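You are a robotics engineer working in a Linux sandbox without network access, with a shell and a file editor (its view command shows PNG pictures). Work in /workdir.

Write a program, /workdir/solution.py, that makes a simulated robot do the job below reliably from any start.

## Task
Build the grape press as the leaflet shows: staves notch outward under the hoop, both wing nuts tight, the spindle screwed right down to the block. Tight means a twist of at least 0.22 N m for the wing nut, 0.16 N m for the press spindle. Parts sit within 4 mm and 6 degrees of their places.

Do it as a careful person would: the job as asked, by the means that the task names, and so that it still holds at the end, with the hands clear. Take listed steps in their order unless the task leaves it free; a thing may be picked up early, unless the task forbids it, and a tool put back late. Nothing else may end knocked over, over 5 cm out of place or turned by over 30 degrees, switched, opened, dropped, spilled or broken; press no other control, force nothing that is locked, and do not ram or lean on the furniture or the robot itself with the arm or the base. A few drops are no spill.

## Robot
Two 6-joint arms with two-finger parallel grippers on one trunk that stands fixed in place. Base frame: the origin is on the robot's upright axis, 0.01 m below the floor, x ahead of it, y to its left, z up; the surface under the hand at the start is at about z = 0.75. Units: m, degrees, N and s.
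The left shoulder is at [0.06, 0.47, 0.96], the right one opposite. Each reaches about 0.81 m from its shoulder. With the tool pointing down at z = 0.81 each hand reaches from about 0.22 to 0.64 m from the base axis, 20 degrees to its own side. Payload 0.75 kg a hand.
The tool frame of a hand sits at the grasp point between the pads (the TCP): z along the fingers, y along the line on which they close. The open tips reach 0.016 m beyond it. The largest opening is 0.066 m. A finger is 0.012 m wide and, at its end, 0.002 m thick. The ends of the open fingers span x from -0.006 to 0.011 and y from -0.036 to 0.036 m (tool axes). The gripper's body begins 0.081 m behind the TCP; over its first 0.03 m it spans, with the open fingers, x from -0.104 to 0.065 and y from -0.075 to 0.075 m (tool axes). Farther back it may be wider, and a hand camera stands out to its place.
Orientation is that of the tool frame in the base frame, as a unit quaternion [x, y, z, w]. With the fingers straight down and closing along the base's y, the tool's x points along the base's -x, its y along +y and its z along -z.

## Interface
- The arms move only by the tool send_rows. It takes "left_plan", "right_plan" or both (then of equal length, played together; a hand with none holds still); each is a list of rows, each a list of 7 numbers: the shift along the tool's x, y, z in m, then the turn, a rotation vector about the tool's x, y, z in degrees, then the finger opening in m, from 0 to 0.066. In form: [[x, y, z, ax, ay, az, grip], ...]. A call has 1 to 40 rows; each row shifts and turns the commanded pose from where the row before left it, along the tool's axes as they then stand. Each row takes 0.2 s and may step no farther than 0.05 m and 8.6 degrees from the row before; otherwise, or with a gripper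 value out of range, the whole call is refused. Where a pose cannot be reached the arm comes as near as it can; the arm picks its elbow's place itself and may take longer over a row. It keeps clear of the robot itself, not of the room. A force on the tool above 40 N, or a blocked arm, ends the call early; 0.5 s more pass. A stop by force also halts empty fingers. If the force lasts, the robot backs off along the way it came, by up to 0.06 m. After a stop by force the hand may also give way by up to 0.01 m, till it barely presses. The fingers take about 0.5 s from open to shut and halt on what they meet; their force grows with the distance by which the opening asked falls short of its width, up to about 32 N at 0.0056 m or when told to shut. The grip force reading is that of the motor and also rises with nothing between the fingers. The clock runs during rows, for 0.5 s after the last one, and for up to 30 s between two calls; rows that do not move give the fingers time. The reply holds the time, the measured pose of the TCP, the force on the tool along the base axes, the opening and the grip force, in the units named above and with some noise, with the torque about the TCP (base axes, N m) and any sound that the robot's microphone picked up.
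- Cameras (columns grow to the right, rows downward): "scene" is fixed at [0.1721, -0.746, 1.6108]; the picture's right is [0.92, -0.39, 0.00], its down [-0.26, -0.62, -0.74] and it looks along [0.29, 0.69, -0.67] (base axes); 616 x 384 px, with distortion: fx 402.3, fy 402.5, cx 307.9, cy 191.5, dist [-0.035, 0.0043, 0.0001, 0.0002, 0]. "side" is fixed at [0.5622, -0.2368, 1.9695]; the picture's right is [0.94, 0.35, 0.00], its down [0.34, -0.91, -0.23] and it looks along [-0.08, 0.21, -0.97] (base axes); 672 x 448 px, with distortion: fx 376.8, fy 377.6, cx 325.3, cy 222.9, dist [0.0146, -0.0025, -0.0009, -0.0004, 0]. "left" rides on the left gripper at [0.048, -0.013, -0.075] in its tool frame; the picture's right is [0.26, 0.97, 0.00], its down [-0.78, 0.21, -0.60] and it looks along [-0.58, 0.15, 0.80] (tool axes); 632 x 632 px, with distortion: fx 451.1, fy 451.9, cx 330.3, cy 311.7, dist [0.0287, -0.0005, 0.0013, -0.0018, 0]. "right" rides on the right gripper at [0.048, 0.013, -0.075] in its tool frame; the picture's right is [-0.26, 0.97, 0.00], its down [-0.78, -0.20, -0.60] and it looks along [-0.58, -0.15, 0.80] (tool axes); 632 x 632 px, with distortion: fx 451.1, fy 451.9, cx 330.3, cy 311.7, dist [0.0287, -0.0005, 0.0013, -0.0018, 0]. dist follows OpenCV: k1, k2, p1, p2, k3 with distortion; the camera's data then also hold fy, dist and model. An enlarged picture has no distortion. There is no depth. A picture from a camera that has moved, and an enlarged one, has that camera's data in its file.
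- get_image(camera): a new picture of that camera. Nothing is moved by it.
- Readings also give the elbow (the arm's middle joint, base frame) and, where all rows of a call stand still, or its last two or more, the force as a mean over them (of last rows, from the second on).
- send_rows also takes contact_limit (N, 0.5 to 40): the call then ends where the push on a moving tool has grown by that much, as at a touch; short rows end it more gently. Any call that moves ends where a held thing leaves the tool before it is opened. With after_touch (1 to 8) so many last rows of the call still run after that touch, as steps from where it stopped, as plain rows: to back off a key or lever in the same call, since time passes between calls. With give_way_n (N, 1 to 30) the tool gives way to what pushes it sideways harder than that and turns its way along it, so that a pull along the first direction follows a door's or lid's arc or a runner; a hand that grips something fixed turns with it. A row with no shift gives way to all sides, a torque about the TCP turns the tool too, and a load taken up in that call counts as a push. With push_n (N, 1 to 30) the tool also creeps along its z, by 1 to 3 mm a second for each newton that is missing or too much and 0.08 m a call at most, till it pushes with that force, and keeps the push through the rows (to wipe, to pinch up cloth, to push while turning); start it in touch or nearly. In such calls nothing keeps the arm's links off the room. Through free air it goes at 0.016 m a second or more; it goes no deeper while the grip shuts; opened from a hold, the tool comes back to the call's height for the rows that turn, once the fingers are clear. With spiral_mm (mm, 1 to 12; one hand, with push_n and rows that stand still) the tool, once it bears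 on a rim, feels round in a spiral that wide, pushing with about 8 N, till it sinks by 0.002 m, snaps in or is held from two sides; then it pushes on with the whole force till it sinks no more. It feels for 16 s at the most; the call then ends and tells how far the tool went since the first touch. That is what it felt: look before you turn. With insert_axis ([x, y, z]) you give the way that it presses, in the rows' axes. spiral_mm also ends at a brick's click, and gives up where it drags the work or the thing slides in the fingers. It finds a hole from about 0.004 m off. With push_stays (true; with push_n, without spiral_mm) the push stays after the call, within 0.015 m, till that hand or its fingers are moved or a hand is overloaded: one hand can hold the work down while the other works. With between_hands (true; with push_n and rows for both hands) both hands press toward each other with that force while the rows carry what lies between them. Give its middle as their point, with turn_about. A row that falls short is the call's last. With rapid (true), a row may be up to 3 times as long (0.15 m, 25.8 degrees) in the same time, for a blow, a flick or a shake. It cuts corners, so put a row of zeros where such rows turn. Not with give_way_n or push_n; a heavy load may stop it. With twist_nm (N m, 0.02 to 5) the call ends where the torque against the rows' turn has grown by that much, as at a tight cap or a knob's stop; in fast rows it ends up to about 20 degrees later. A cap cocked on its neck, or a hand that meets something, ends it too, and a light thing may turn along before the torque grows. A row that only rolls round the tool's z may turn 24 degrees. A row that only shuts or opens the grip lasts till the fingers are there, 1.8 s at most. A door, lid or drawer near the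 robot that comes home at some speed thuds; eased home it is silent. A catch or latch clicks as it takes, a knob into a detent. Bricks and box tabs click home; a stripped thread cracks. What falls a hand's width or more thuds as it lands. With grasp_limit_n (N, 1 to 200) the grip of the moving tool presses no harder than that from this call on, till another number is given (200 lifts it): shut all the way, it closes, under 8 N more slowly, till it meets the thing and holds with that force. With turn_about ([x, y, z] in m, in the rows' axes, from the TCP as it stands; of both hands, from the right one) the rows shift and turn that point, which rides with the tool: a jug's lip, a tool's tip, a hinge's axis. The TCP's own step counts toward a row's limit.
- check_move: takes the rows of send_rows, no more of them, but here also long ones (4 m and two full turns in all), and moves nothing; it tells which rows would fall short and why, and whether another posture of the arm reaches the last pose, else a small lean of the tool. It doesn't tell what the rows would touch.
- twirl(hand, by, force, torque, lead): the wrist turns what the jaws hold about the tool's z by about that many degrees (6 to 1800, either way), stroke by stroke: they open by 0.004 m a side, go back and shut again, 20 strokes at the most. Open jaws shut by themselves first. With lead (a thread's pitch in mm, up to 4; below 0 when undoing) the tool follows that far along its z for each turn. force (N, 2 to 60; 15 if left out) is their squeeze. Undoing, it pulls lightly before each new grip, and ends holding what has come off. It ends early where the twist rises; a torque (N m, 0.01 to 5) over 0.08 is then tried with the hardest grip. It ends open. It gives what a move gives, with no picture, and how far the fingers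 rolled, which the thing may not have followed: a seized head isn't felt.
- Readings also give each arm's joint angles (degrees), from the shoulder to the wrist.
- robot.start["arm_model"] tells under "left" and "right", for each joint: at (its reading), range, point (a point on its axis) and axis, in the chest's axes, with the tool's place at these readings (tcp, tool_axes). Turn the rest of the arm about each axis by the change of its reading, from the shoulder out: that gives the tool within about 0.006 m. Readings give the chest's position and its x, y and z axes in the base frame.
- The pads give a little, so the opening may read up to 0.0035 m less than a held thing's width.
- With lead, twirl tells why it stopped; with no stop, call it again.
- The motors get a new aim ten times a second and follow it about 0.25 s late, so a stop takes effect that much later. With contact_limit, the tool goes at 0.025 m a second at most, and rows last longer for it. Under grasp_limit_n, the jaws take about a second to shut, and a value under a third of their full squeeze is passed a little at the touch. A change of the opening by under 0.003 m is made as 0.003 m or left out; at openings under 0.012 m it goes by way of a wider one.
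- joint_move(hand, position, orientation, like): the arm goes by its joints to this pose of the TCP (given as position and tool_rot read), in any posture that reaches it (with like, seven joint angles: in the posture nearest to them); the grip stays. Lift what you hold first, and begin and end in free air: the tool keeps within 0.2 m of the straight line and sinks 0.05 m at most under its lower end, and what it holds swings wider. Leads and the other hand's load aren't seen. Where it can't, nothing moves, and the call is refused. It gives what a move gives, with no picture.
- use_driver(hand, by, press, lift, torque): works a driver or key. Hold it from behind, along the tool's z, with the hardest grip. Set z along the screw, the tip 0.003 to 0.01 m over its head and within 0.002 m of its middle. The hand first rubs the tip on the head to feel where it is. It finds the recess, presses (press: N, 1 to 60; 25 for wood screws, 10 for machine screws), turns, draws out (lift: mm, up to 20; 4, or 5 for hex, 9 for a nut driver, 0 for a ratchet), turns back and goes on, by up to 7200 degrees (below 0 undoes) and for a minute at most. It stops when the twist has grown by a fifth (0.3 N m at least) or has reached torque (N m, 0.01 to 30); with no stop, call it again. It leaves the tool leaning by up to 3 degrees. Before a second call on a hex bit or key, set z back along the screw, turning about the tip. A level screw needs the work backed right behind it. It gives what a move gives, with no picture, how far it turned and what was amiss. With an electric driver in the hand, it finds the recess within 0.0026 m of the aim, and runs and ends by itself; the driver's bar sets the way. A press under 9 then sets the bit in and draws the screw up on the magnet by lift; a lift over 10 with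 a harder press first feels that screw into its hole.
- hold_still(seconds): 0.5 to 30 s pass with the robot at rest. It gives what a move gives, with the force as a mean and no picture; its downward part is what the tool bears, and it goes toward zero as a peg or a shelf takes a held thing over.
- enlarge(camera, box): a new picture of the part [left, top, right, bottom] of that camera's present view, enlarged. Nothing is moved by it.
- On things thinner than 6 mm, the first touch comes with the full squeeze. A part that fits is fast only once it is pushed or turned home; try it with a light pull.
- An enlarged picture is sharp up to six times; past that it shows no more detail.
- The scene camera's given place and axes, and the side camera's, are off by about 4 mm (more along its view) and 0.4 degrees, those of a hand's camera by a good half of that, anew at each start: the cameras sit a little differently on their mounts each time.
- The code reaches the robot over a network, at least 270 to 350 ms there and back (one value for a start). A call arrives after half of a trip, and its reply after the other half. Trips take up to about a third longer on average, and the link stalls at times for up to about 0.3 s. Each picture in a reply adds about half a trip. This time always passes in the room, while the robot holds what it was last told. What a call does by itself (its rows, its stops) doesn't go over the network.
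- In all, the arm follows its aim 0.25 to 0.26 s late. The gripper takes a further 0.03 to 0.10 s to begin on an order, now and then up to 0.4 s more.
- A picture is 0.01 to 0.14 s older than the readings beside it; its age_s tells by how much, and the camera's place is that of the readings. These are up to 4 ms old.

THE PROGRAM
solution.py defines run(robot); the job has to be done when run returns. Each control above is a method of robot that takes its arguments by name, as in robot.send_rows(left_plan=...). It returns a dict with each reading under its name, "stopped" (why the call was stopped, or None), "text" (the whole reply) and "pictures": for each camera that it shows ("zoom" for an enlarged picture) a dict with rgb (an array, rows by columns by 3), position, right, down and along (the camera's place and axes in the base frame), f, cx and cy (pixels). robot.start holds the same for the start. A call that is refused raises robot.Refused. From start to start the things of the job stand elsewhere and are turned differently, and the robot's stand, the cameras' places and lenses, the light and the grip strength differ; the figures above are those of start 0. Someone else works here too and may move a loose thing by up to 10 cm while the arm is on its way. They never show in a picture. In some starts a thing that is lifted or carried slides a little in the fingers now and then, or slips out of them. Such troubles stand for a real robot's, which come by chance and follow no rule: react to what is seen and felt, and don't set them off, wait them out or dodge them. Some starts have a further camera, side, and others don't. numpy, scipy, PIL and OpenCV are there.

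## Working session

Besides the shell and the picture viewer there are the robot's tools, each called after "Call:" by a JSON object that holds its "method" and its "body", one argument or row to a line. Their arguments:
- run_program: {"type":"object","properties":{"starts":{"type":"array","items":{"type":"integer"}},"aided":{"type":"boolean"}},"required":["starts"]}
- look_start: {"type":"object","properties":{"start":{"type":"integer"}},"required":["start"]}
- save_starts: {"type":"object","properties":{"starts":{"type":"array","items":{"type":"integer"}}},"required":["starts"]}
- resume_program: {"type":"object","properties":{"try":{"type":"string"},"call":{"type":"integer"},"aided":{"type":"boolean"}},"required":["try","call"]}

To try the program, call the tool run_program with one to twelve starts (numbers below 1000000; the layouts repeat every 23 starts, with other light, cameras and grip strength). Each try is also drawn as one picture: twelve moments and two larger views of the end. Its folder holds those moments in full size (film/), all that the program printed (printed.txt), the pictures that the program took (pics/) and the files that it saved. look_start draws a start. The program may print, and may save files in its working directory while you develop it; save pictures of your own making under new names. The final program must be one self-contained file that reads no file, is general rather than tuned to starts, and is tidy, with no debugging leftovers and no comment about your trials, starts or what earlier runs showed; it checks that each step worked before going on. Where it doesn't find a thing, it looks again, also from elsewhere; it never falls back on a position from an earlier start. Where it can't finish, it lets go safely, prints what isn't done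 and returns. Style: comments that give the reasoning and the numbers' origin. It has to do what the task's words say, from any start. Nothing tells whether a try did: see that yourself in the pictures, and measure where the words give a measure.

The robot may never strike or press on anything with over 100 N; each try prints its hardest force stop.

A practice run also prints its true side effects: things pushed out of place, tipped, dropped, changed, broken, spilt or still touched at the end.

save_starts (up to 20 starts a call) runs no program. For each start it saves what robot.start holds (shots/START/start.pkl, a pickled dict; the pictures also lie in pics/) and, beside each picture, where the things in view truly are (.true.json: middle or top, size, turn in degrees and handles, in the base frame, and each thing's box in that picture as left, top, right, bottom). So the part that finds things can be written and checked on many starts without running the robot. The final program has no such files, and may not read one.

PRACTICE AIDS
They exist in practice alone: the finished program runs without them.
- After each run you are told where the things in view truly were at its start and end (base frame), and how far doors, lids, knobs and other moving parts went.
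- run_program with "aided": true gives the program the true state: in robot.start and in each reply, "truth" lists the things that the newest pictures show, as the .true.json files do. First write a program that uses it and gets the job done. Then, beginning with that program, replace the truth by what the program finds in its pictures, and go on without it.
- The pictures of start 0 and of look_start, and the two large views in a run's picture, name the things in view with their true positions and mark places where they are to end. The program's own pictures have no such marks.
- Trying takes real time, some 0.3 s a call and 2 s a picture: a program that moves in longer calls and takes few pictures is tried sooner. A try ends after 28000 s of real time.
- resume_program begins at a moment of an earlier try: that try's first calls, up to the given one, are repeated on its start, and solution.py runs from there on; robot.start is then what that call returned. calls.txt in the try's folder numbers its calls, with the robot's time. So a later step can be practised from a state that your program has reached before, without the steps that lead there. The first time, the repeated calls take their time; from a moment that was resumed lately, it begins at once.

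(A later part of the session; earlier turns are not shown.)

```bash
cd /workdir; for r in runs/0{39,40,41,42,43,44,45,50}_*; do awk -v r=${r#runs/} '/TAKE press beam/{printf "\n%s %s w%s tilt %s %s", r,$1,$7,gensub(/.*tilt ([0-9]+) cost ([0-9.]+) final ([TF]).*/,"\\1 c\\2 \\3",1),""; b=1;g=0} b&&/grip 0 gap/&&!g{printf " g%s",$NF;g=1} b&&/PUT press beam/{printf " PUT%s",$NF} b&&/SLIDE/{printf " slide"} b&&/DROP/{printf " DROP"} b&&/LOST/{printf " LOST%s",gensub(/.*beam (\[[^]]*\]).*/,"\\1",1);b=0} b&&/put (True|False)/{printf " %s %s",$4,$5;b=0} /TAKE (wing|oak|iron|pressing)/{b=0}' $r/trace.txt; done | sed 's/  */ /g'
```

```text
043_start10 [823 w32 tilt 53 c4.7 T g31.6 slide DROP LOST[ 157. -300.1 7.1 0.7 68. ]
043_start10 [847 w32 tilt 53 c4.4 T g31.6 PUT31.6 True 16
043_start14 [943 w36 tilt 38 c2.2 T g35.7 slide PUT35.7 DROP LOST[ 156.8 -244.4 221.5 0.2 142.7]
043_start14 [969 w32 tilt 38 c1.7 T g30.7 PUT30.7 True 19
043_start16 [650 w36 tilt 38 c1.4 T g35.9 slide PUT35.9 DROP LOST[ 156.7 -358.4 96. 1.9 40. ]
043_start16 [678 w36 tilt 30 c1.2 T g35.9 slide PUT35.9 True 20
043_start19 [789 w32 tilt 53 c6.7 T g31.5 slide DROP LOST[ 168.6 -414.5 14.3 1.6 127.5]
043_start19 [812 w32 tilt 53 c6.6 T g31.5 slide PUT31.5 True 16
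043_start21 [787 w32 tilt 45 c2.0 T g30.7 PUT30.7 DROP LOST[ -3.8 0.7 212.6 0.4 -179.8]
043_start23 [896 w32 tilt 38 c5.5 T g31.5 slide PUT31.5 DROP LOST[ 136. -372.9 77.8 1.4 8.6]
043_start23 [922 w32 tilt 45 c4.0 T g30.7 slide PUT30.7 LOST[ 124.9 -374. 192.6 1. 8.6]
043_start7 [750 w32 tilt 38 c6.8 T g31.6 PUT31.6 DROP LOST[ 125.7 -308.9 78.6 2. 4.3]
043_start7 [775 w32 tilt 45 c5.7 T g30.8 slide PUT30.8 True 12
044_start24 [724 w32 tilt 38 c6.5 T g30.8 slide PUT30.8 True 17
044_start27 [681 w36 tilt 38 c7.6 T g35.8 slide PUT35.8 True 20
044_start28 [555 w32 tilt 38 c24.6 F g30.7 slide
044_start28 [582 w32 tilt 53 c8.6 T g36.7 slide LOST[-165.4 -254.2 12.2 0.9 158.8]
044_start28 [612 w32 tilt 53 c13.6 T g31.6 slide LOST[-166. -266.5 13. 0.7 159.9]
044_start28 [642 w32 tilt 53 c13.8 T g31.6 slide PUT31.6 LOST[-165.8 -277.3 28.1 1. 163.3]
044_start28 [674 w32 tilt 53 c15.3 T g31.6 slide LOST[-189.8 -219.5 9.8 1.1 164.2]
044_start28 [703 w32 tilt 53 c7.0 T g31.6 slide PUT31.6 True 15
044_start31 [762 w32 tilt 31 c4.7 T g30.7 slide PUT30.7 True 14
044_start32 [623 w32 tilt 53 c10.9 T g30.8 slide PUT30.8 True 16
044_start35 [702 w32 tilt 38 c3.6 T g31.5 PUT31.5 True 13
045_start33 [597 w32 tilt 53 c9.6 T g31.6 slide PUT31.6 True 16
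045_start36 [588 w32 tilt 38 c8.0 T LOST[ 175.7 -304.8 -0.1 0.3 -0.6]
045_start36 [607 w32 tilt 38 c7.1 T g31.6 slide PUT31.6 True 19
045_start37 [706 w36 tilt 38 c2.2 T g35.8 slide PUT35.8 True 12
045_start39 [638 w36 tilt 38 c1.4 T g35.7 slide PUT35.7 True 22
045_start40 [656 w32 tilt 45 c9.9 T g30.8 slide PUT30.8 True 20
045_start49 [701 w32 tilt 38 c8.0 T LOST[ 232.3 -392.4 -0.5 0.2 168.5]
045_start49 [725 w32 tilt 45 c23.5 T g31.6 slide PUT31.6 True 15
045_start99 [646 w32 tilt 38 c15.2 T g30.7 slide PUT30.7 True 19
050_start34 [787 w32 tilt 45 c25.8 T g31.5 slide PUT31.5
050_start38 [869 w32 tilt 45 c23.3 T g30.7 slide PUT30.7 LOST[ 161.9 -423.5 122.2 2.7 172.1]
050_start38 [925 w32 tilt 53 c9.3 T g30.7 slide PUT30.7 True 24
050_start41 [748 w32 tilt 38 c7.3 T g30.7 PUT30.7 True 14
050_start42 [694 w32 tilt 53 c11.8 T g31.7 slide PUT30.7 LOST[ 3. 1.2 202. 0.7 179.7]
050_start43 [738 w32 tilt 38 c15.2 T g30.7 slide PUT30.7 True 15
050_start44 [731 w32 tilt 38 c6.5 T g31.6 PUT31.6 True 18
050_start45 [511 w32 tilt 38 c7.8 T g31.5 PUT31.5 True 13
```

```bash
cd /workdir && wc src/*.py && cat src/p5_find.py
```

```text
   381   2558  18690 src/p1_shapes.py
   341   2517  19668 src/p2_vision.py
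   322   2305  17900 src/p3_arm.py
   389   3081  23932 src/p4_plan.py
   259   1770  15035 src/p5_find.py
   248   1529  13121 src/p6_job.py
   152   1048   8460 src/p7_screw.py
   114    528   5163 src/p8_run.py
  2206  15336 121969 total


# ---------------------------------------------------------------------------------------------
# Finding the press, calibrating the arms on it, and finding the parts
# ---------------------------------------------------------------------------------------------

SEEN, FAINT, PLAIN = 0.33, 0.42, 0.58  # supports: of a thing where it is expected, and of one found anew
LOPSIDED = 0.05  # by about this much, a true fit's support is less in its weakest direction
# Pictures of these places, with y counted from the press, cover what the arms can reach of the table.
PATCHES = [(x, side * y, 0) for side in (-1, 1) for x, y in ((300, 160), (500, 210), (700, 210),
                                                             (700, 450), (500, 450), (300, 450))]


def level(pose, height):
    return shift([*place_of(pose)[:2], height]) @ yaw(heading(pose[:3, 0]))


class Lookout:
    """Builds the scene from pictures and keeps it up to date."""

    def __init__(self, robot):
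        self.robot = robot
        self.arms = [Arm(robot, name) for name in ('left', 'right')]
        self.fixed = [name for name in ('side', 'scene') if name in robot.start['pictures']]
        self.fixes = {name: np.eye(4) for name in self.fixed}  # from a fixed camera's given pose to its true one
        self.scene = None

    def go(self, arm, tool, opening=None):
        """Take an arm to a tool pose, with the other one out of the way."""
        self.park(*(other for other in self.arms if other is not arm))
        self.drive(arm, tool, opening)

    def drive(self, arm, tool, opening=None):
        for _ in range(4):  # near a straight elbow, the joints' friction alone can stop a call
            if arm.travel(self.scene.route(arm, tool), opening):
                return
        raise Trouble(f'the {arm.name} arm keeps being stopped ({arm.stopped})')

    def park(self, *arms):
        for arm in arms:
            if abs(arm.joints - PARKED).max() > 8:
                self.drive(arm, arm.frames(PARKED)[5])
                arm.jump(PARKED)

    def fixed_view(self, camera, picture):
        view = View(picture)
        view.pose = self.fixes[camera] @ view.pose
        view.blockers += self.arms[0].bodies() + self.arms[1].bodies()
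        return view

    def picture(self, camera):
        return self.fixed_view(camera, self.robot.get_image(camera=camera)['pictures'][camera])

    def enlarged(self, cameras, points, width):
        """Fixed cameras' pictures of patches so wide round those of some points that they have in view."""
        views = []
        for camera, point in itertools.product(cameras, points):
            whole = self.fixed_view(camera, self.robot.start['pictures'][camera])
            centre = whole.project(point)
            if (abs(centre - whole.size / 2) < whole.size / 2).all():
                share = np.clip(width * whole.f / norm(point - place_of(whole.pose)) / whole.size.min(), 1 / 6, 1)
                half = share * whole.size / 2
                centre = np.clip(centre, half, whole.size - half)
                reply = self.robot.enlarge(camera=camera, box=np.int32(np.r_[centre - half, centre + half]).tolist())
                views.append(self.fixed_view(camera, reply['pictures']['zoom']))
        return views

    def find_base(self):
        """Find the press base with the fixed cameras. Failing that, a hand's camera tells them where to look."""
        for arm in self.arms:
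            arm.travel(sweep([arm.joints, PARKED], arm))
            arm.jump(PARKED)
        # It stands before the robot, on a table at about 0.75 m, spout towards it.
        guesses = shift([(540, y, 745) for y in (0, -200, 200, -400, 400)])
        self.scene = Scene(self.arms, Thing(BASE, guesses[0]))
        hand_views = (self.survey([point], 0, ()) for point in place_of(guesses))
        for views in itertools.chain([list(map(self.picture, self.fixed))], hand_views):
            pose, _ = likeliest(views, BASE, guesses, [200, 110, 0, 0, 0, 25], [200, 200, 8, 1, 1, 25], tries=6)
            self.park(*self.arms)
            pose, fit = likeliest(self.enlarged(self.fixed, [apply(pose, 80 * Z)], 420), BASE, [level(pose, 745)],
                                  [60, 60, 0, 0, 0, 8], [60, 60, 8, 0.2, 0.2, 8], tries=6)
            if fit.support > FAINT:
                break
        else:
            raise Trouble('not found: press base')
        self.scene = Scene(self.arms, Thing(BASE, level(pose, np.clip(pose[2, 3], 720, 770))))
        self.middle = self.scene.base.pose @ shift(80 * Z)
        for camera in self.fixed:
            fit = locate(self.enlarged([camera], [place_of(self.middle)], 330), [self.scene.base.body], self.middle,
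                         [20, 20, 0, 0, 0, 3], [15, 15, 15, 0.6, 0.6, 2])
            self.fixes[camera] = inv(fit.move)

    def calibrate(self, arm):
        """Look at the press base from postures as unlike each other as can be had high above the table."""
        base = self.scene.base
        point = apply(base.pose, TRAY_TOP * Z)
        nearest = max(270, norm(point - arm.shoulder) - 480)
        ways = heading(point - arm.shoulder) + np.arange(-50, 51, 25)
        away, way, tilt, roll = grid(nearest + np.array([0, 80, 160]), ways, [15, 25, 40, 55], [0, -70, 70, 150])
        tools = gazing(arm, point, away, way, tilt)
        sight = point - place_of(tools @ arm.mount)
        tools = turn(sight * (roll / away)[:, None], point) @ tools
        joints = arm.solve(tools)
        dots = apply(inv(base.pose) @ tools, arm.hand(WIDE_OPEN))
        # 50 mm over the studs and short of the leaflet: the uncalibrated hand may be 25 mm off.
        joints = joints[(strain(joints) < 1) & (dots[..., 2].min(1) > STUD_TOP + 50) & (dots[..., 0].max(1) < 90)]
        chosen = [joints[abs(joints[:, [3, 5]]).sum(1).argmin()]]
        while len(chosen) < 9:
            unlike = norm((joints[:, None] - chosen) * [3, 2, 1.5, 1, 1.5, 0.6], axis=2).min(1)
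            chosen.append(joints[unlike.argmax()])
        views = []
        while chosen:
            joints = chosen.pop(abs(np.array(chosen) - arm.joints).max(1).argmin())
            self.go(arm, arm.frames(joints)[5], WIDE_OPEN if len(chosen) % 2 else 50)
            views.append(arm.look())
            span = np.array([0, 0, 25, 10, 10, 9]) * (1 if len(arm.sightings) < 4 else 0.4)
            fit = locate(views[-1:], [base.body], views[-1].pose, span, [30, 30, 30, 9, 9, 9], tries=5)
            fit = refine(views[-1:], [base.body], self.middle, [50] * 6, move=fit.move, reaches=(2,))
            if fit.support > 0.45:
                arm.sight(views[-1], fit, self.middle)
                arm.calibrate()
        if len(arm.sightings) < 5 or np.median(arm.calibrate()) > 4:
            raise Trouble(f'the {arm.name} arm could not be calibrated on the press base')
        return views

    def overlook(self, arm, point, aside):
        """A hand's picture of the table round a point, from above all that stands on it and so far to the left."""
        way = heading(point - arm.shoulder)
        away, ways, tilt = grid([400, 460, 520, 600], way + np.arange(-160, 161, 20), np.arange(-50, 51, 5))
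        tools = gazing(arm, point, away, ways, tilt)
        joints, wanted = arm.solve(tools), point + apply(yaw(way), [-200, aside, 400])
        cost = strain(joints) + (norm(place_of(tools @ arm.mount) - wanted, axis=1) / 80) ** 2
        cost += abs(joints - arm.joints).max(1) / 60
        low = apply(tools, arm.hand(WIDE_OPEN))[..., 2].min(1) < self.scene.table + LEAFLET_HIGH + AMPLE
        self.go(arm, tools[np.where(low, np.inf, cost).argmin()], WIDE_OPEN)
        return arm.look()

    def survey(self, points, aside, cameras):
        """Pictures of points on the table from fixed cameras and from the nearer hand."""
        self.park(*self.arms)
        return self.enlarged(cameras, points, 380) + [
            self.overlook(self.arms[int(point[1] < 0)], point, aside * (-1) ** k) for k, point in enumerate(points)]

    def set_true(self, views):
        """Correct the poses of cameras on the things that are known already."""
        for view in views:
            fit = refine([view], self.scene.bodies(), self.middle, [2, 2, 2, 0.3, 0.3, 0.3], reaches=(6, 4, 3))
            if fit.support > FAINT and fit.count > 60:
                view.pose = inv(fit.move) @ view.pose

    def find_leaflet(self, views):
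        base = self.scene.base
        guesses = base.pose @ shift([(x, y, 0) for x in (150, 230) for y in range(-160, 161, 80)])  # behind the press
        pose, fit = likeliest(views, LEAFLET, guesses, [40, 40, 0, 0, 0, 10], [50, 50, 1, 0.1, 0.1, 10], [base.body], 2)
        if fit.support > SEEN:
            self.scene.things.append(Thing(LEAFLET, pose))

    def find(self, kind, rests, views, centres, needed, relief=None):
        """Add the missing things of a kind to the scene, as far as the views give them the support needed.

        relief: what a fallen thing may lie on. Its tint is no help then: lit from above, a stave's is the table's.
        """
        scene, bare = self.scene, (centres[:, None] + apply(yaw(np.arange(0, 360, 20)), 50 * X)).reshape(-1, 3)
        while missing := scene.missing(kind):
            # The rack stays in, since staves are seen against it.
            known = [thing.body for thing in scene.things if (kind, thing.kind) != (STAVE, RACK)]
            for view in views:
                if relief:
                    view.rule_out_edges(scene.bodies())
                else:
                    view.rule_out_faces(known, kind.tint, bare)
            seen = [recognise(clearest(views, kind, pose, scene.bodies()), kind, pose, 7, scene.bodies(), 20 if relief else 1)
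                    for pose in itertools.islice(hunches(views, kind, rests, centres, relief), 10 + 2 * missing)]
            for pose, fit in sorted(seen, key=lambda pair: -pair[1].support - pair[1].weakest):
                # Only the best of a round may be faint: the rest is clearer once that is accounted for.
                support = fit.weakest + LOPSIDED if relief else fit.support
                clear = fit.count > 60 and support > (needed if scene.missing(kind) == missing else PLAIN)
                gaps = room(apply(pose, np.vstack([kind.dots, kind.mesh.middle]))[:, None], scene.things).min(0)
                if scene.missing(kind) and clear and gaps.min() > -5 and gaps[-1] > 2:
                    scene.things.append(Thing(kind, pose))
            if scene.missing(kind) == missing:
                break

    def vanished(self, views, *left_out):
        """The loose things that the views should show, but don't."""
        for thing in self.scene.others(*left_out):
            if thing.kind.pinches and thing.seat is None:
                others, support = self.scene.bodies(thing), 1
                for view in clearest(views, thing.kind, thing.pose, others)[::-1]:
                    # Far from the press, a camera may misplace it by up to 8 mm.
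                    fit = locate([view], [thing.body], shift(thing.middle), [8, 8, 0, 0, 0, 0], [5, 5, 3, 1, 1, 3], others, 1)
                    if fit.count > 40 and (support := fit.support) > 0.3:
                        break
                if support <= 0.3:
                    yield thing

    def search(self, views, centres, fallen):
        """Search squares of the table for all that the scene lacks; True once nothing is missing.

        fallen: things may also lie on their sides, on other things or propped against them.
        """
        scene = self.scene
        for thing in list(self.vanished(views)):
            scene.things.remove(thing)
            centres = np.vstack([centres, [*thing.middle[:2], scene.table]])
        if scene.missing(LEAFLET):
            self.find_leaflet(views)
        for needed in (PLAIN, FAINT):
            self.set_true(views)
            for kind in STOCK:
                self.find(kind, kind.rests[:2 if kind in (BLOCK, SPINDLE) else 1], views, centres, needed)
        for kind in filter(scene.missing, STOCK if fallen else ()):
            for view, leaflet in itertools.product(views, scene.unseated(LEAFLET)):  # its drawings would mislead
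                view.blot(apply(leaflet.pose, LEAFLET.mesh.corners), 1)
            for rests, needed in (kind.rests, PLAIN), ([*kind.rests, *kind.slants], FAINT):
                self.find(kind, rests, views, centres, needed, Relief(scene.table, scene.bodies()))
        return not any(scene.missing(kind) for kind in (LEAFLET, *STOCK))

    def take_stock(self, fallen=False):
        """Search the whole table, from other sides each time, till everything is found."""
        scene, views = self.scene, []
        origin = np.array([0, scene.base.pose[1, 3], scene.table])
        squares = origin + [(x, y, 0) for x in range(260, 830, SQUARE) for y in range(-585, 600, SQUARE)]
        for aside in (80, -160, 240):
            views += self.survey(origin + PATCHES, aside, () if views else self.fixed)
            if self.search(views, squares, fallen):
                return
            fallen = True
        raise Trouble('not found: ' + ', '.join(kind.name for kind in (LEAFLET, *STOCK) if scene.missing(kind)))

    def find_askew(self, kind, poses, views):
        """Look for a thing at the press that stands as in one of the poses, or leans or is jammed there."""
        scene, spin, found = self.scene, kind.period / 2 if kind in (NUT, SPINDLE) else 10, {}
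        self.set_true(views)
        for view in views:
            view.rule_out_edges(scene.bodies())
        spans = [3, 3, 3, 2, 2, spin], [14, 14, 16, 16, 16, spin], [8, 8, 18, 34, 34, spin]
        for span, guess in itertools.product(spans, poses):
            pose, fit = likeliest(views, kind, [guess], span, span, scene.bodies(), 12)
            thing = Thing(kind, pose)
            known = any(other.kind is kind and norm(other.middle - thing.middle) < 25 for other in scene.things)
            if fit.weakest > FAINT - LOPSIDED and fit.count > 60 and not known:
                found[thing] = merit(fit)
        if found:
            scene.things.append(max(found, key=found.get))

    def find_again(self, thing, seats):
        """Find a lost thing: in a seat that it was on its way to, round about, or anywhere on the table."""
        scene = self.scene
        scene.things.remove(thing)
        near, at_press = np.r_[thing.middle[:2], scene.table], scene.at_press(thing)
        points = near + 100 * at_press * Z + np.outer([0, -40, 40], X)
        views = self.survey(points[:1], 0, self.fixed) + self.survey(points[1:], 200, ())
        if at_press:
            one_a_place = {tuple(place_of(seat).round()): seat for seat in seats}
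            self.find_askew(thing.kind, [*one_a_place.values(), thing.pose], views)
        squares = near + [(x, y, 0) for x in (-SQUARE, 0, SQUARE) for y in (-SQUARE, 0, SQUARE)]
        if scene.missing(thing.kind) and not self.search(views, squares, True):
            self.take_stock(fallen=True)
```

```bash
cd /workdir && cat src/p6_job.py src/p8_run.py
```

```text
# ---------------------------------------------------------------------------------------------
# Taking and placing
# ---------------------------------------------------------------------------------------------

def misfit(kind, pose, seat):
    """How far a pose is from a seat: sideways, upward, in lean and in turn."""
    off = inv(seat) @ pose
    return np.array([norm((place_of(pose) - place_of(seat))[:2]), pose[2, 3] - seat[2, 3], lean(off),
                     abs(wrap(heading(off[:3, 0]), kind.period)) if kind.period else 0])


class Handler(Lookout):
    """Takes parts and puts them down."""

    def close_views(self, arm, thing):
        """The hand's picture and, for a thing at the press, the fixed cameras', all set true on the press base."""
        views, base = [arm.look()], self.scene.base
        if self.scene.at_press(thing):
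            views += self.enlarged(self.fixed, [thing.middle], 2.4 * thing.kind.mesh.radius + 40)
            for view in views:
                fit = refine([view], [base.body], self.middle, [1, 1, 1, 0.2, 0.2, 0.2],
                             self.scene.bodies(base, thing) + [thing.body])
                if fit.support > 0.45 and fit.count > 60:
                    if view is views[0]:
                        arm.sight(view, fit, self.middle)
                        arm.calibrate()
                    view.pose = inv(fit.move) @ view.pose
        return views

    def inspect(self, arm, thing, near):
        """Look at a thing from close by and correct its pose; also see that its neighbours are still there."""
        # Which way round a fallen thing lies shows only from some sides.
        views, wanted = [], 1 if len(thing.rests) == 1 else 3
        for tool in itertools.islice(self.scene.viewpoints(arm, thing.body, near), wanted + 1):
            self.go(arm, tool, WIDE_OPEN)
            views = (views + [arm.look()])[-wanted:]
            pose, fit = recognise(views, thing.kind, thing.pose, 12, self.scene.bodies(thing), thing.loose)
            if len(views) == wanted and fit.support > FAINT and fit.count > 25:
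                thing.pose = pose
                for other in self.vanished(views + self.enlarged(self.fixed, [thing.middle], 380), thing):
                    raise Lost(other)
                return
        arm.balks.append(near)
        raise Lost(thing)

    def check_place(self, views, thing, span, loose):
        """Correct the pose of a thing that is at most a few mm off."""
        fit = locate(views, [thing.body], shift(thing.middle), [span, span, 0, 0, 0, span],
                     [span / 2, span / 2, 0.7 * loose, 0.3 * loose, 0.3 * loose, span / 2], self.scene.bodies(thing))
        if fit.support < SEEN or fit.count < 25:
            raise Lost(thing)
        thing.pose = fit.move @ thing.pose

    def check_hold(self, arm):
        """See how a thing sits in the fingers now."""
        thing = arm.held
        thing.pose = arm.tool @ arm.in_hand
        views, others = self.close_views(arm, thing), self.scene.bodies()
        # It can slide between the pads and swing about the closing line; the rest is nearly fixed.
        frame, freedom = arm.tool @ shift(TIP), np.array([1, 0.4, 1, 0.7, 2, 0.7])
        fit = locate(views, [thing.body], frame, np.zeros(6), freedom, others)
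        for span in [8, 0, 8, 4, 20, 4], [15, 0, 15, 12, 50, 8]:
            wide = locate(views, [thing.body], frame, span, 5 * freedom, others)
            fit = wide if wide.support > fit.support + 0.08 and merit(wide) > merit(fit) else fit
            if fit.support > FAINT:
                break
        thing.pose = fit.move @ thing.pose
        arm.in_hand = inv(arm.tool) @ thing.pose

    def take(self, thing, carry):
        """Pinch a thing and lift it a little."""
        arm, swivel = carry.arm, inv(thing.pose) @ carry.start
        grasp = swivel @ carry.grasp
        self.go(arm, raised(arm, thing.pose @ grasp, TIP, 32), straddle(thing, carry))
        for height, span, within in (27, 6, (2, 3, 2)), (0, 3, (2, 3, 2)), (0, 0, (1, 1, 1.5)):
            if arm.settle(raised(arm, thing.pose @ grasp, TIP, height), within=within) > 6:
                arm.balks.append(arm.solve(thing.pose @ grasp))
                raise Lost(thing)  # something is in the way that the scene doesn't have there
            if span:
                self.check_place([arm.look()], thing, span, thing.loose)
        arm.grip(0)
        if arm.gap > carry.width + 3:  # the fingertips have caught a wider part just below
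            arm.grip(straddle(thing, carry))
            arm.settle(above(arm.tool, 1.7), within=(1, 0.5, 1.5))
            arm.grip(0)
        arm.held, arm.in_hand = thing, inv(arm.tool) @ thing.pose @ swivel
        if slide := self.scene.way_in(arm):
            arm.travel(slide)
        arm.travel(way_up(arm, arm.tool, place_of(arm.in_hand))[1:4])
        self.check_hold(arm)

    def hover(self, arm, seat, height):
        """Take the held thing from afar to some height over a seat, and see how it is held there."""
        self.go(arm, raised(arm, seat @ inv(arm.in_hand), place_of(arm.in_hand), height + 10))
        self.bring(arm, seat, height, (2, 3, 2))
        self.check_hold(arm)

    def bring(self, arm, seat, height, within):
        """Take the held thing the last bit to some height over a seat; gives how far off it stays."""
        foot = place_of(arm.in_hand)
        return arm.settle(raised(arm, seat @ inv(arm.in_hand), foot, height), foot, within)

    def lower(self, arm, pose, beyond):
        """Take the held thing down to a pose and let the shoulder sink on by so much; gives how far it went on.

        Were the other joints to go on too, they would shove a thing that is held up sideways.
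        """
        path = arm.line(arm.tool, pose @ inv(arm.in_hand), 1.5)
        sink = np.degrees(beyond / norm((place_of(pose) - arm.shoulder)[:2]))
        arm.follow(np.concatenate([path, path[-1] + np.outer([0.5, 1], [0, sink, 0, 0, 0, 0])]))
        return pose[2, 3] - (arm.tool @ arm.in_hand)[2, 3]

    def put(self, arm, seat, depth):
        """Lower the held thing into a seat whose last so many mm are a close fit. False if it won't go in.

        The arm lands within about 1 mm of its aim, which is more than some seats leave, so the thing
        pecks lightly at places round the aim till it sinks in.
        """
        thing = arm.held
        heights = np.arange(depth + 14, depth + 110, 8)
        gaps = room(apply(shift(np.outer(heights, Z)) @ seat, thing.kind.dots), self.scene.others()).min(0)
        clear = heights[(gaps > 9).argmax()]  # from there down it may pass close by other things
        self.hover(arm, seat, clear)
        if clear > heights[0]:
            self.bring(arm, seat, clear - 3, (1.5, 3, 1.5))
            self.bring(arm, seat, heights[0] + 2, (2, 3, 2))
            self.check_hold(arm)
        self.bring(arm, seat, heights[0], (1.2, 2, 1.5))
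        for attempt in range(14):
            aim = shift(apply(yaw(137.5 * attempt), 0.5 * np.sqrt(max(attempt - 2, 0)) * X)) @ seat
            if self.bring(arm, aim, depth + 2, (0.6, 1.2, 0.8)) > 6 and attempt > 1:
                break  # something is in the way
            if not depth or self.lower(arm, above(aim, depth - 1), 6) > 2.5:
                for beyond in (5, 14, 25):  # what rubs gets a firmer push, of up to 8 N
                    if self.lower(arm, seat, beyond) > -1.8:
                        break
                self.check_hold(arm)
                # The hand may hide how deep it is. If it keeps stopping short, it is let go and looked at then.
                allowed = [3, 2.5, 5, 5] if attempt < 3 else [4, max(depth - 3, 3), 7, 6]
                if (misfit(thing.kind, thing.pose, seat) < allowed).all():
                    return True
            self.bring(arm, seat, depth + 5, (2, 3, 2))
            self.check_hold(arm)
        arm.balks.append(arm.solve(seat @ inv(arm.in_hand)))
        return False

    def release(self, arm, thing, most=STRADDLE):
        """Take the push off, open by as much as the neighbours allow, and rise."""
        arm.held = None
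        arm.follow([arm.joints])
        openings = np.minimum(arm.gap + 1.5 + np.arange(LET_GO, most + 1, 2), WIDE_OPEN)  # the pads give by 1.5 mm
        hands = np.array([apply(arm.tool, arm.hand(opening)) for opening in openings])
        gaps = room(hands, self.scene.others(thing)).min(0)
        arm.grip(openings[np.cumprod(gaps > min(gaps[0], 7) - 0.5).sum() - 1])
        arm.travel(way_up(arm, arm.tool)[1:4])

    def set_down(self, arm, spot):
        """Leave the held thing on the table."""
        thing = arm.held
        for _ in range(3):
            self.hover(arm, spot, 16)
            self.bring(arm, spot, 5, (3, 2, 1))
            self.lower(arm, spot, 6)
            self.check_hold(arm)
            if lean(thing.pose @ inv(spot)) < 5:  # a stave topples from 8 degrees on
                break
        self.release(arm, thing)
        thing.pose = shift((place_of(thing.pose) - place_of(spot)) * [1, 1, 0]) @ spot

    def put_aside(self, arm):
        """Take the held thing to the handiest free spot; if none can be reached, leave it on what is below."""
        scene, thing = self.scene, arm.held
        carry = scene.plan(thing, scene.spots(thing)) or scene.plan(thing, scene.spots(thing, anyhow=True))
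        if carry:
            self.set_down(arm, carry.target)
        else:
            moves, _ = Relief(scene.table, scene.bodies()).drop(thing.kind, thing.pose, np.eye(4)[None])
            self.lower(arm, moves[0] @ thing.pose, 6)
            self.leave(arm)

    def shove(self, thing):
        """Push a thing to where a hand can take it. It may veer, so it then counts as lost."""
        arm = self.arms[int(thing.middle[1] < 0)]
        self.inspect(arm, thing, PARKED)
        arm, opening, tools, target = self.scene.plan_shove(thing)
        self.go(arm, raised(arm, tools[0], TIP, 32), opening)
        for tool in raised(arm, tools[0], TIP, 25), *tools:
            if arm.settle(tool, within=(3, 1.5, 3)) > 8:
                break
        arm.travel(way_up(arm, arm.tool)[1:4])
        thing.pose = target
        raise Lost(thing)

    def make_way(self, thing):
        """No hand can take a thing: move its nearest neighbour off if that helps, or else the thing itself."""
        apart = {other: norm(other.middle - thing.middle) - other.kind.mesh.radius for other in self.scene.others(thing)
                 if other.kind.pinches and (other.seat is None or other.kind is thing.kind is STAVE)}
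        near = [other for other in sorted(apart, key=apart.get) if apart[other] < 90 and self.scene.can_take(other)]
        if near and self.scene.can_take(thing, *near):
            carry = self.scene.plan(near[0], self.scene.spots(near[0]))
            self.inspect(carry.arm, near[0], carry.arm.solve(carry.start @ carry.grasp))
            near[0].seat = None
            self.take(near[0], carry)
            self.put_aside(carry.arm)
        else:
            self.shove(thing)

    def next_carry(self, things, goals, goal_costs):
        """Of some things the one that is cheapest to bring to a goal, and its next carry if there is any."""
        chosen, best, limit = things[0], None, np.inf
        for regrasps, thing in itertools.product(range(3), things):
            if regrasps * REGRASP_COST < limit and (carry := self.scene.plan(thing, goals, goal_costs, limit, regrasps)):
                chosen, best, limit = thing, carry, carry.cost
        return chosen, best

    def fetch(self, kind, goals, goal_costs):
        """Get a loose thing of a kind into a hand, held so that it can go to one of the goals. Gives that carry."""
        for _ in range(7):
            # One that has fallen at the press goes first: it is in the others' way, or they would wall it in.
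            things = self.scene.unseated(kind)
            things = [thing for thing in things if self.scene.at_press(thing, 60)] or things
            thing, carry = self.next_carry(things, goals, goal_costs)
            if carry:
                self.inspect(carry.arm, thing, carry.arm.solve(carry.start @ carry.grasp))
                _, carry = self.next_carry([thing], goals, goal_costs)
            if not carry:
                self.make_way(thing)
                continue
            self.take(thing, carry)
            _, onward = self.next_carry([thing], goals, goal_costs)
            if not onward:
                self.put_aside(carry.arm)
            elif onward.final:
                return onward
            else:
                self.set_down(carry.arm, onward.target)
        raise Trouble(f'no grasp brings the {kind.name} to its place')

    def leave(self, arm):
        """Let go of a thing in its seat, and see how it sits then."""
        thing = arm.held
        self.release(arm, thing)
        pose, fit = recognise(self.close_views(arm, thing), thing.kind, thing.pose, 4, self.scene.bodies(thing), 5)
        if fit.support < SEEN:
            raise Lost(thing)
        thing.pose = pose


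# ---------------------------------------------------------------------------------------------
# The job
# ---------------------------------------------------------------------------------------------

def sits(thing, seat):
    """The task allows 4 mm and 6 degrees. The staves leave the plate less; threads may be part way down."""
    aside, up, leaning, turned = misfit(thing.kind, thing.pose, seat)
    return (aside < (1.7 if thing.kind is PLATE else 3.3) and -(16 if thing.kind in THREADS else 3.3) < up < 3.3
            and max(leaning, turned) < 5.2)


class Builder(Turner):
    """Goes through the leaflet's steps."""

    def install(self, kind, seats, depth, seat_costs=0):
        """Get a thing of a kind into one of the seats, which are so deep, whatever gets moved or slips."""
        for _ in range(12):
            try:
                for thing, seat in itertools.product(self.scene.unseated(kind), seats):
                    if sits(thing, seat):
                        if kind in THREADS:
                            thing.pose = level(seat, thing.pose[2, 3])
                            self.screw_down(thing)
                        thing.seat = seat
                        return
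                carry = self.fetch(kind, seats, seat_costs)
                arm = carry.arm
                thing = arm.held
                if not (self.start_nut(arm, carry.target) if kind is NUT else self.put(arm, carry.target, depth)):
                    self.put_aside(arm)
                elif kind in THREADS:  # it is looked at before each stroke
                    self.release(arm, thing, WIDE_OPEN)
                else:
                    self.leave(arm)
                    if not sits(thing, carry.target):
                        raise Lost(thing)  # the hand may hide too much of it to tell
            except Lost as lost:
                self.find_again(lost.thing, seats if lost.thing.kind is kind else [])
        raise Trouble(f'the {kind.name} does not go into its place')

    def upright(self, place, step):
        """Upright poses at a place in the press, so many degrees apart."""
        return self.scene.base.pose @ shift(place) @ yaw(np.arange(0, 360, step))

    def over(self, kind, height):
        """The place in the press at some height over the middle of the part of a kind, as that really sits."""
        pose = next(thing.pose for thing in self.scene.things if thing.kind is kind)
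        return [*place_of(inv(self.scene.base.pose) @ pose)[:2], height]

    def look_around(self):
        self.find_base()
        for arm in self.arms:
            self.calibrate(arm)
        self.take_stock()

    def lay_plate(self):
        self.install(PLATE, self.upright(TRAY_TOP * Z, 15), 0)

    def stand_staves(self):
        pockets = self.upright(POCKET_FLOOR * Z, 45) @ shift(STAVE_RADIUS * X)
        rest = self.scene.pocket_costs(pockets)
        while True:
            seats = [thing.seat for thing in self.scene.things if thing.kind is STAVE and thing.seat is not None]
            filled = sum(1 << k for k, pocket in enumerate(pockets) if any(np.allclose(pocket, seat) for seat in seats))
            if filled == 255:
                return
            costs = np.array([np.inf if filled >> k & 1 else rest[filled | 1 << k] for k in range(8)])
            self.install(STAVE, pockets, TRAY_TOP - POCKET_FLOOR, costs - costs.min())

    def slip_on_hoop(self):
        self.install(HOOP, self.upright((POCKET_FLOOR + STAVE_STEP) * Z, 180), STAVE_HIGH - STAVE_STEP)

    def stand_block(self):
        # Its hollow foot goes over the plate's peg.
        self.install(BLOCK, self.upright(self.over(PLATE, TRAY_TOP + PLATE_THICK), 15), PLATE_HIGH - PLATE_THICK)

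    def lay_beam(self):
        self.install(BEAM, self.upright(COLLAR_TOP * Z, 180), STUD_TOP - COLLAR_TOP)

    def screw_on_nuts(self):
        for side in (-1, 1):
            self.install(NUT, self.upright([0, side * POST_Y, STUD_TOP - NUT_LEAD_IN], 10), NUT_LEAD_IN)

    def screw_in_spindle(self):
        start = self.over(BEAM, COLLAR_TOP + BOSS_TOP - SPINDLE_LEAD_IN)
        self.install(SPINDLE, self.upright(start, 10), SPINDLE_LEAD_IN)

    def clear_hands(self):
        for arm in self.arms:
            if arm.held:
                self.put_aside(arm)
            self.park(arm)


def run(robot):
    builder = Builder(robot)
    steps = [('finding the parts', builder.look_around), ('the plate', builder.lay_plate),
             ('the staves', builder.stand_staves), ('the hoop', builder.slip_on_hoop),
             ('the block', builder.stand_block), ('the beam', builder.lay_beam),
             ('the wing nuts', builder.screw_on_nuts), ('the spindle', builder.screw_in_spindle)]
    for number, (_, step) in enumerate(steps):
        try:
            step()
        except (Trouble, robot.Refused) as trouble:
            print(f'Stopped: {trouble}. Not done: {", ".join(name for name, _ in steps[number:])}.')
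            break
    else:
        print('The press is built.')
    try:
        builder.clear_hands()
    except (Trouble, robot.Refused) as trouble:
        print(f'The hands are not clear: {trouble}.')
```

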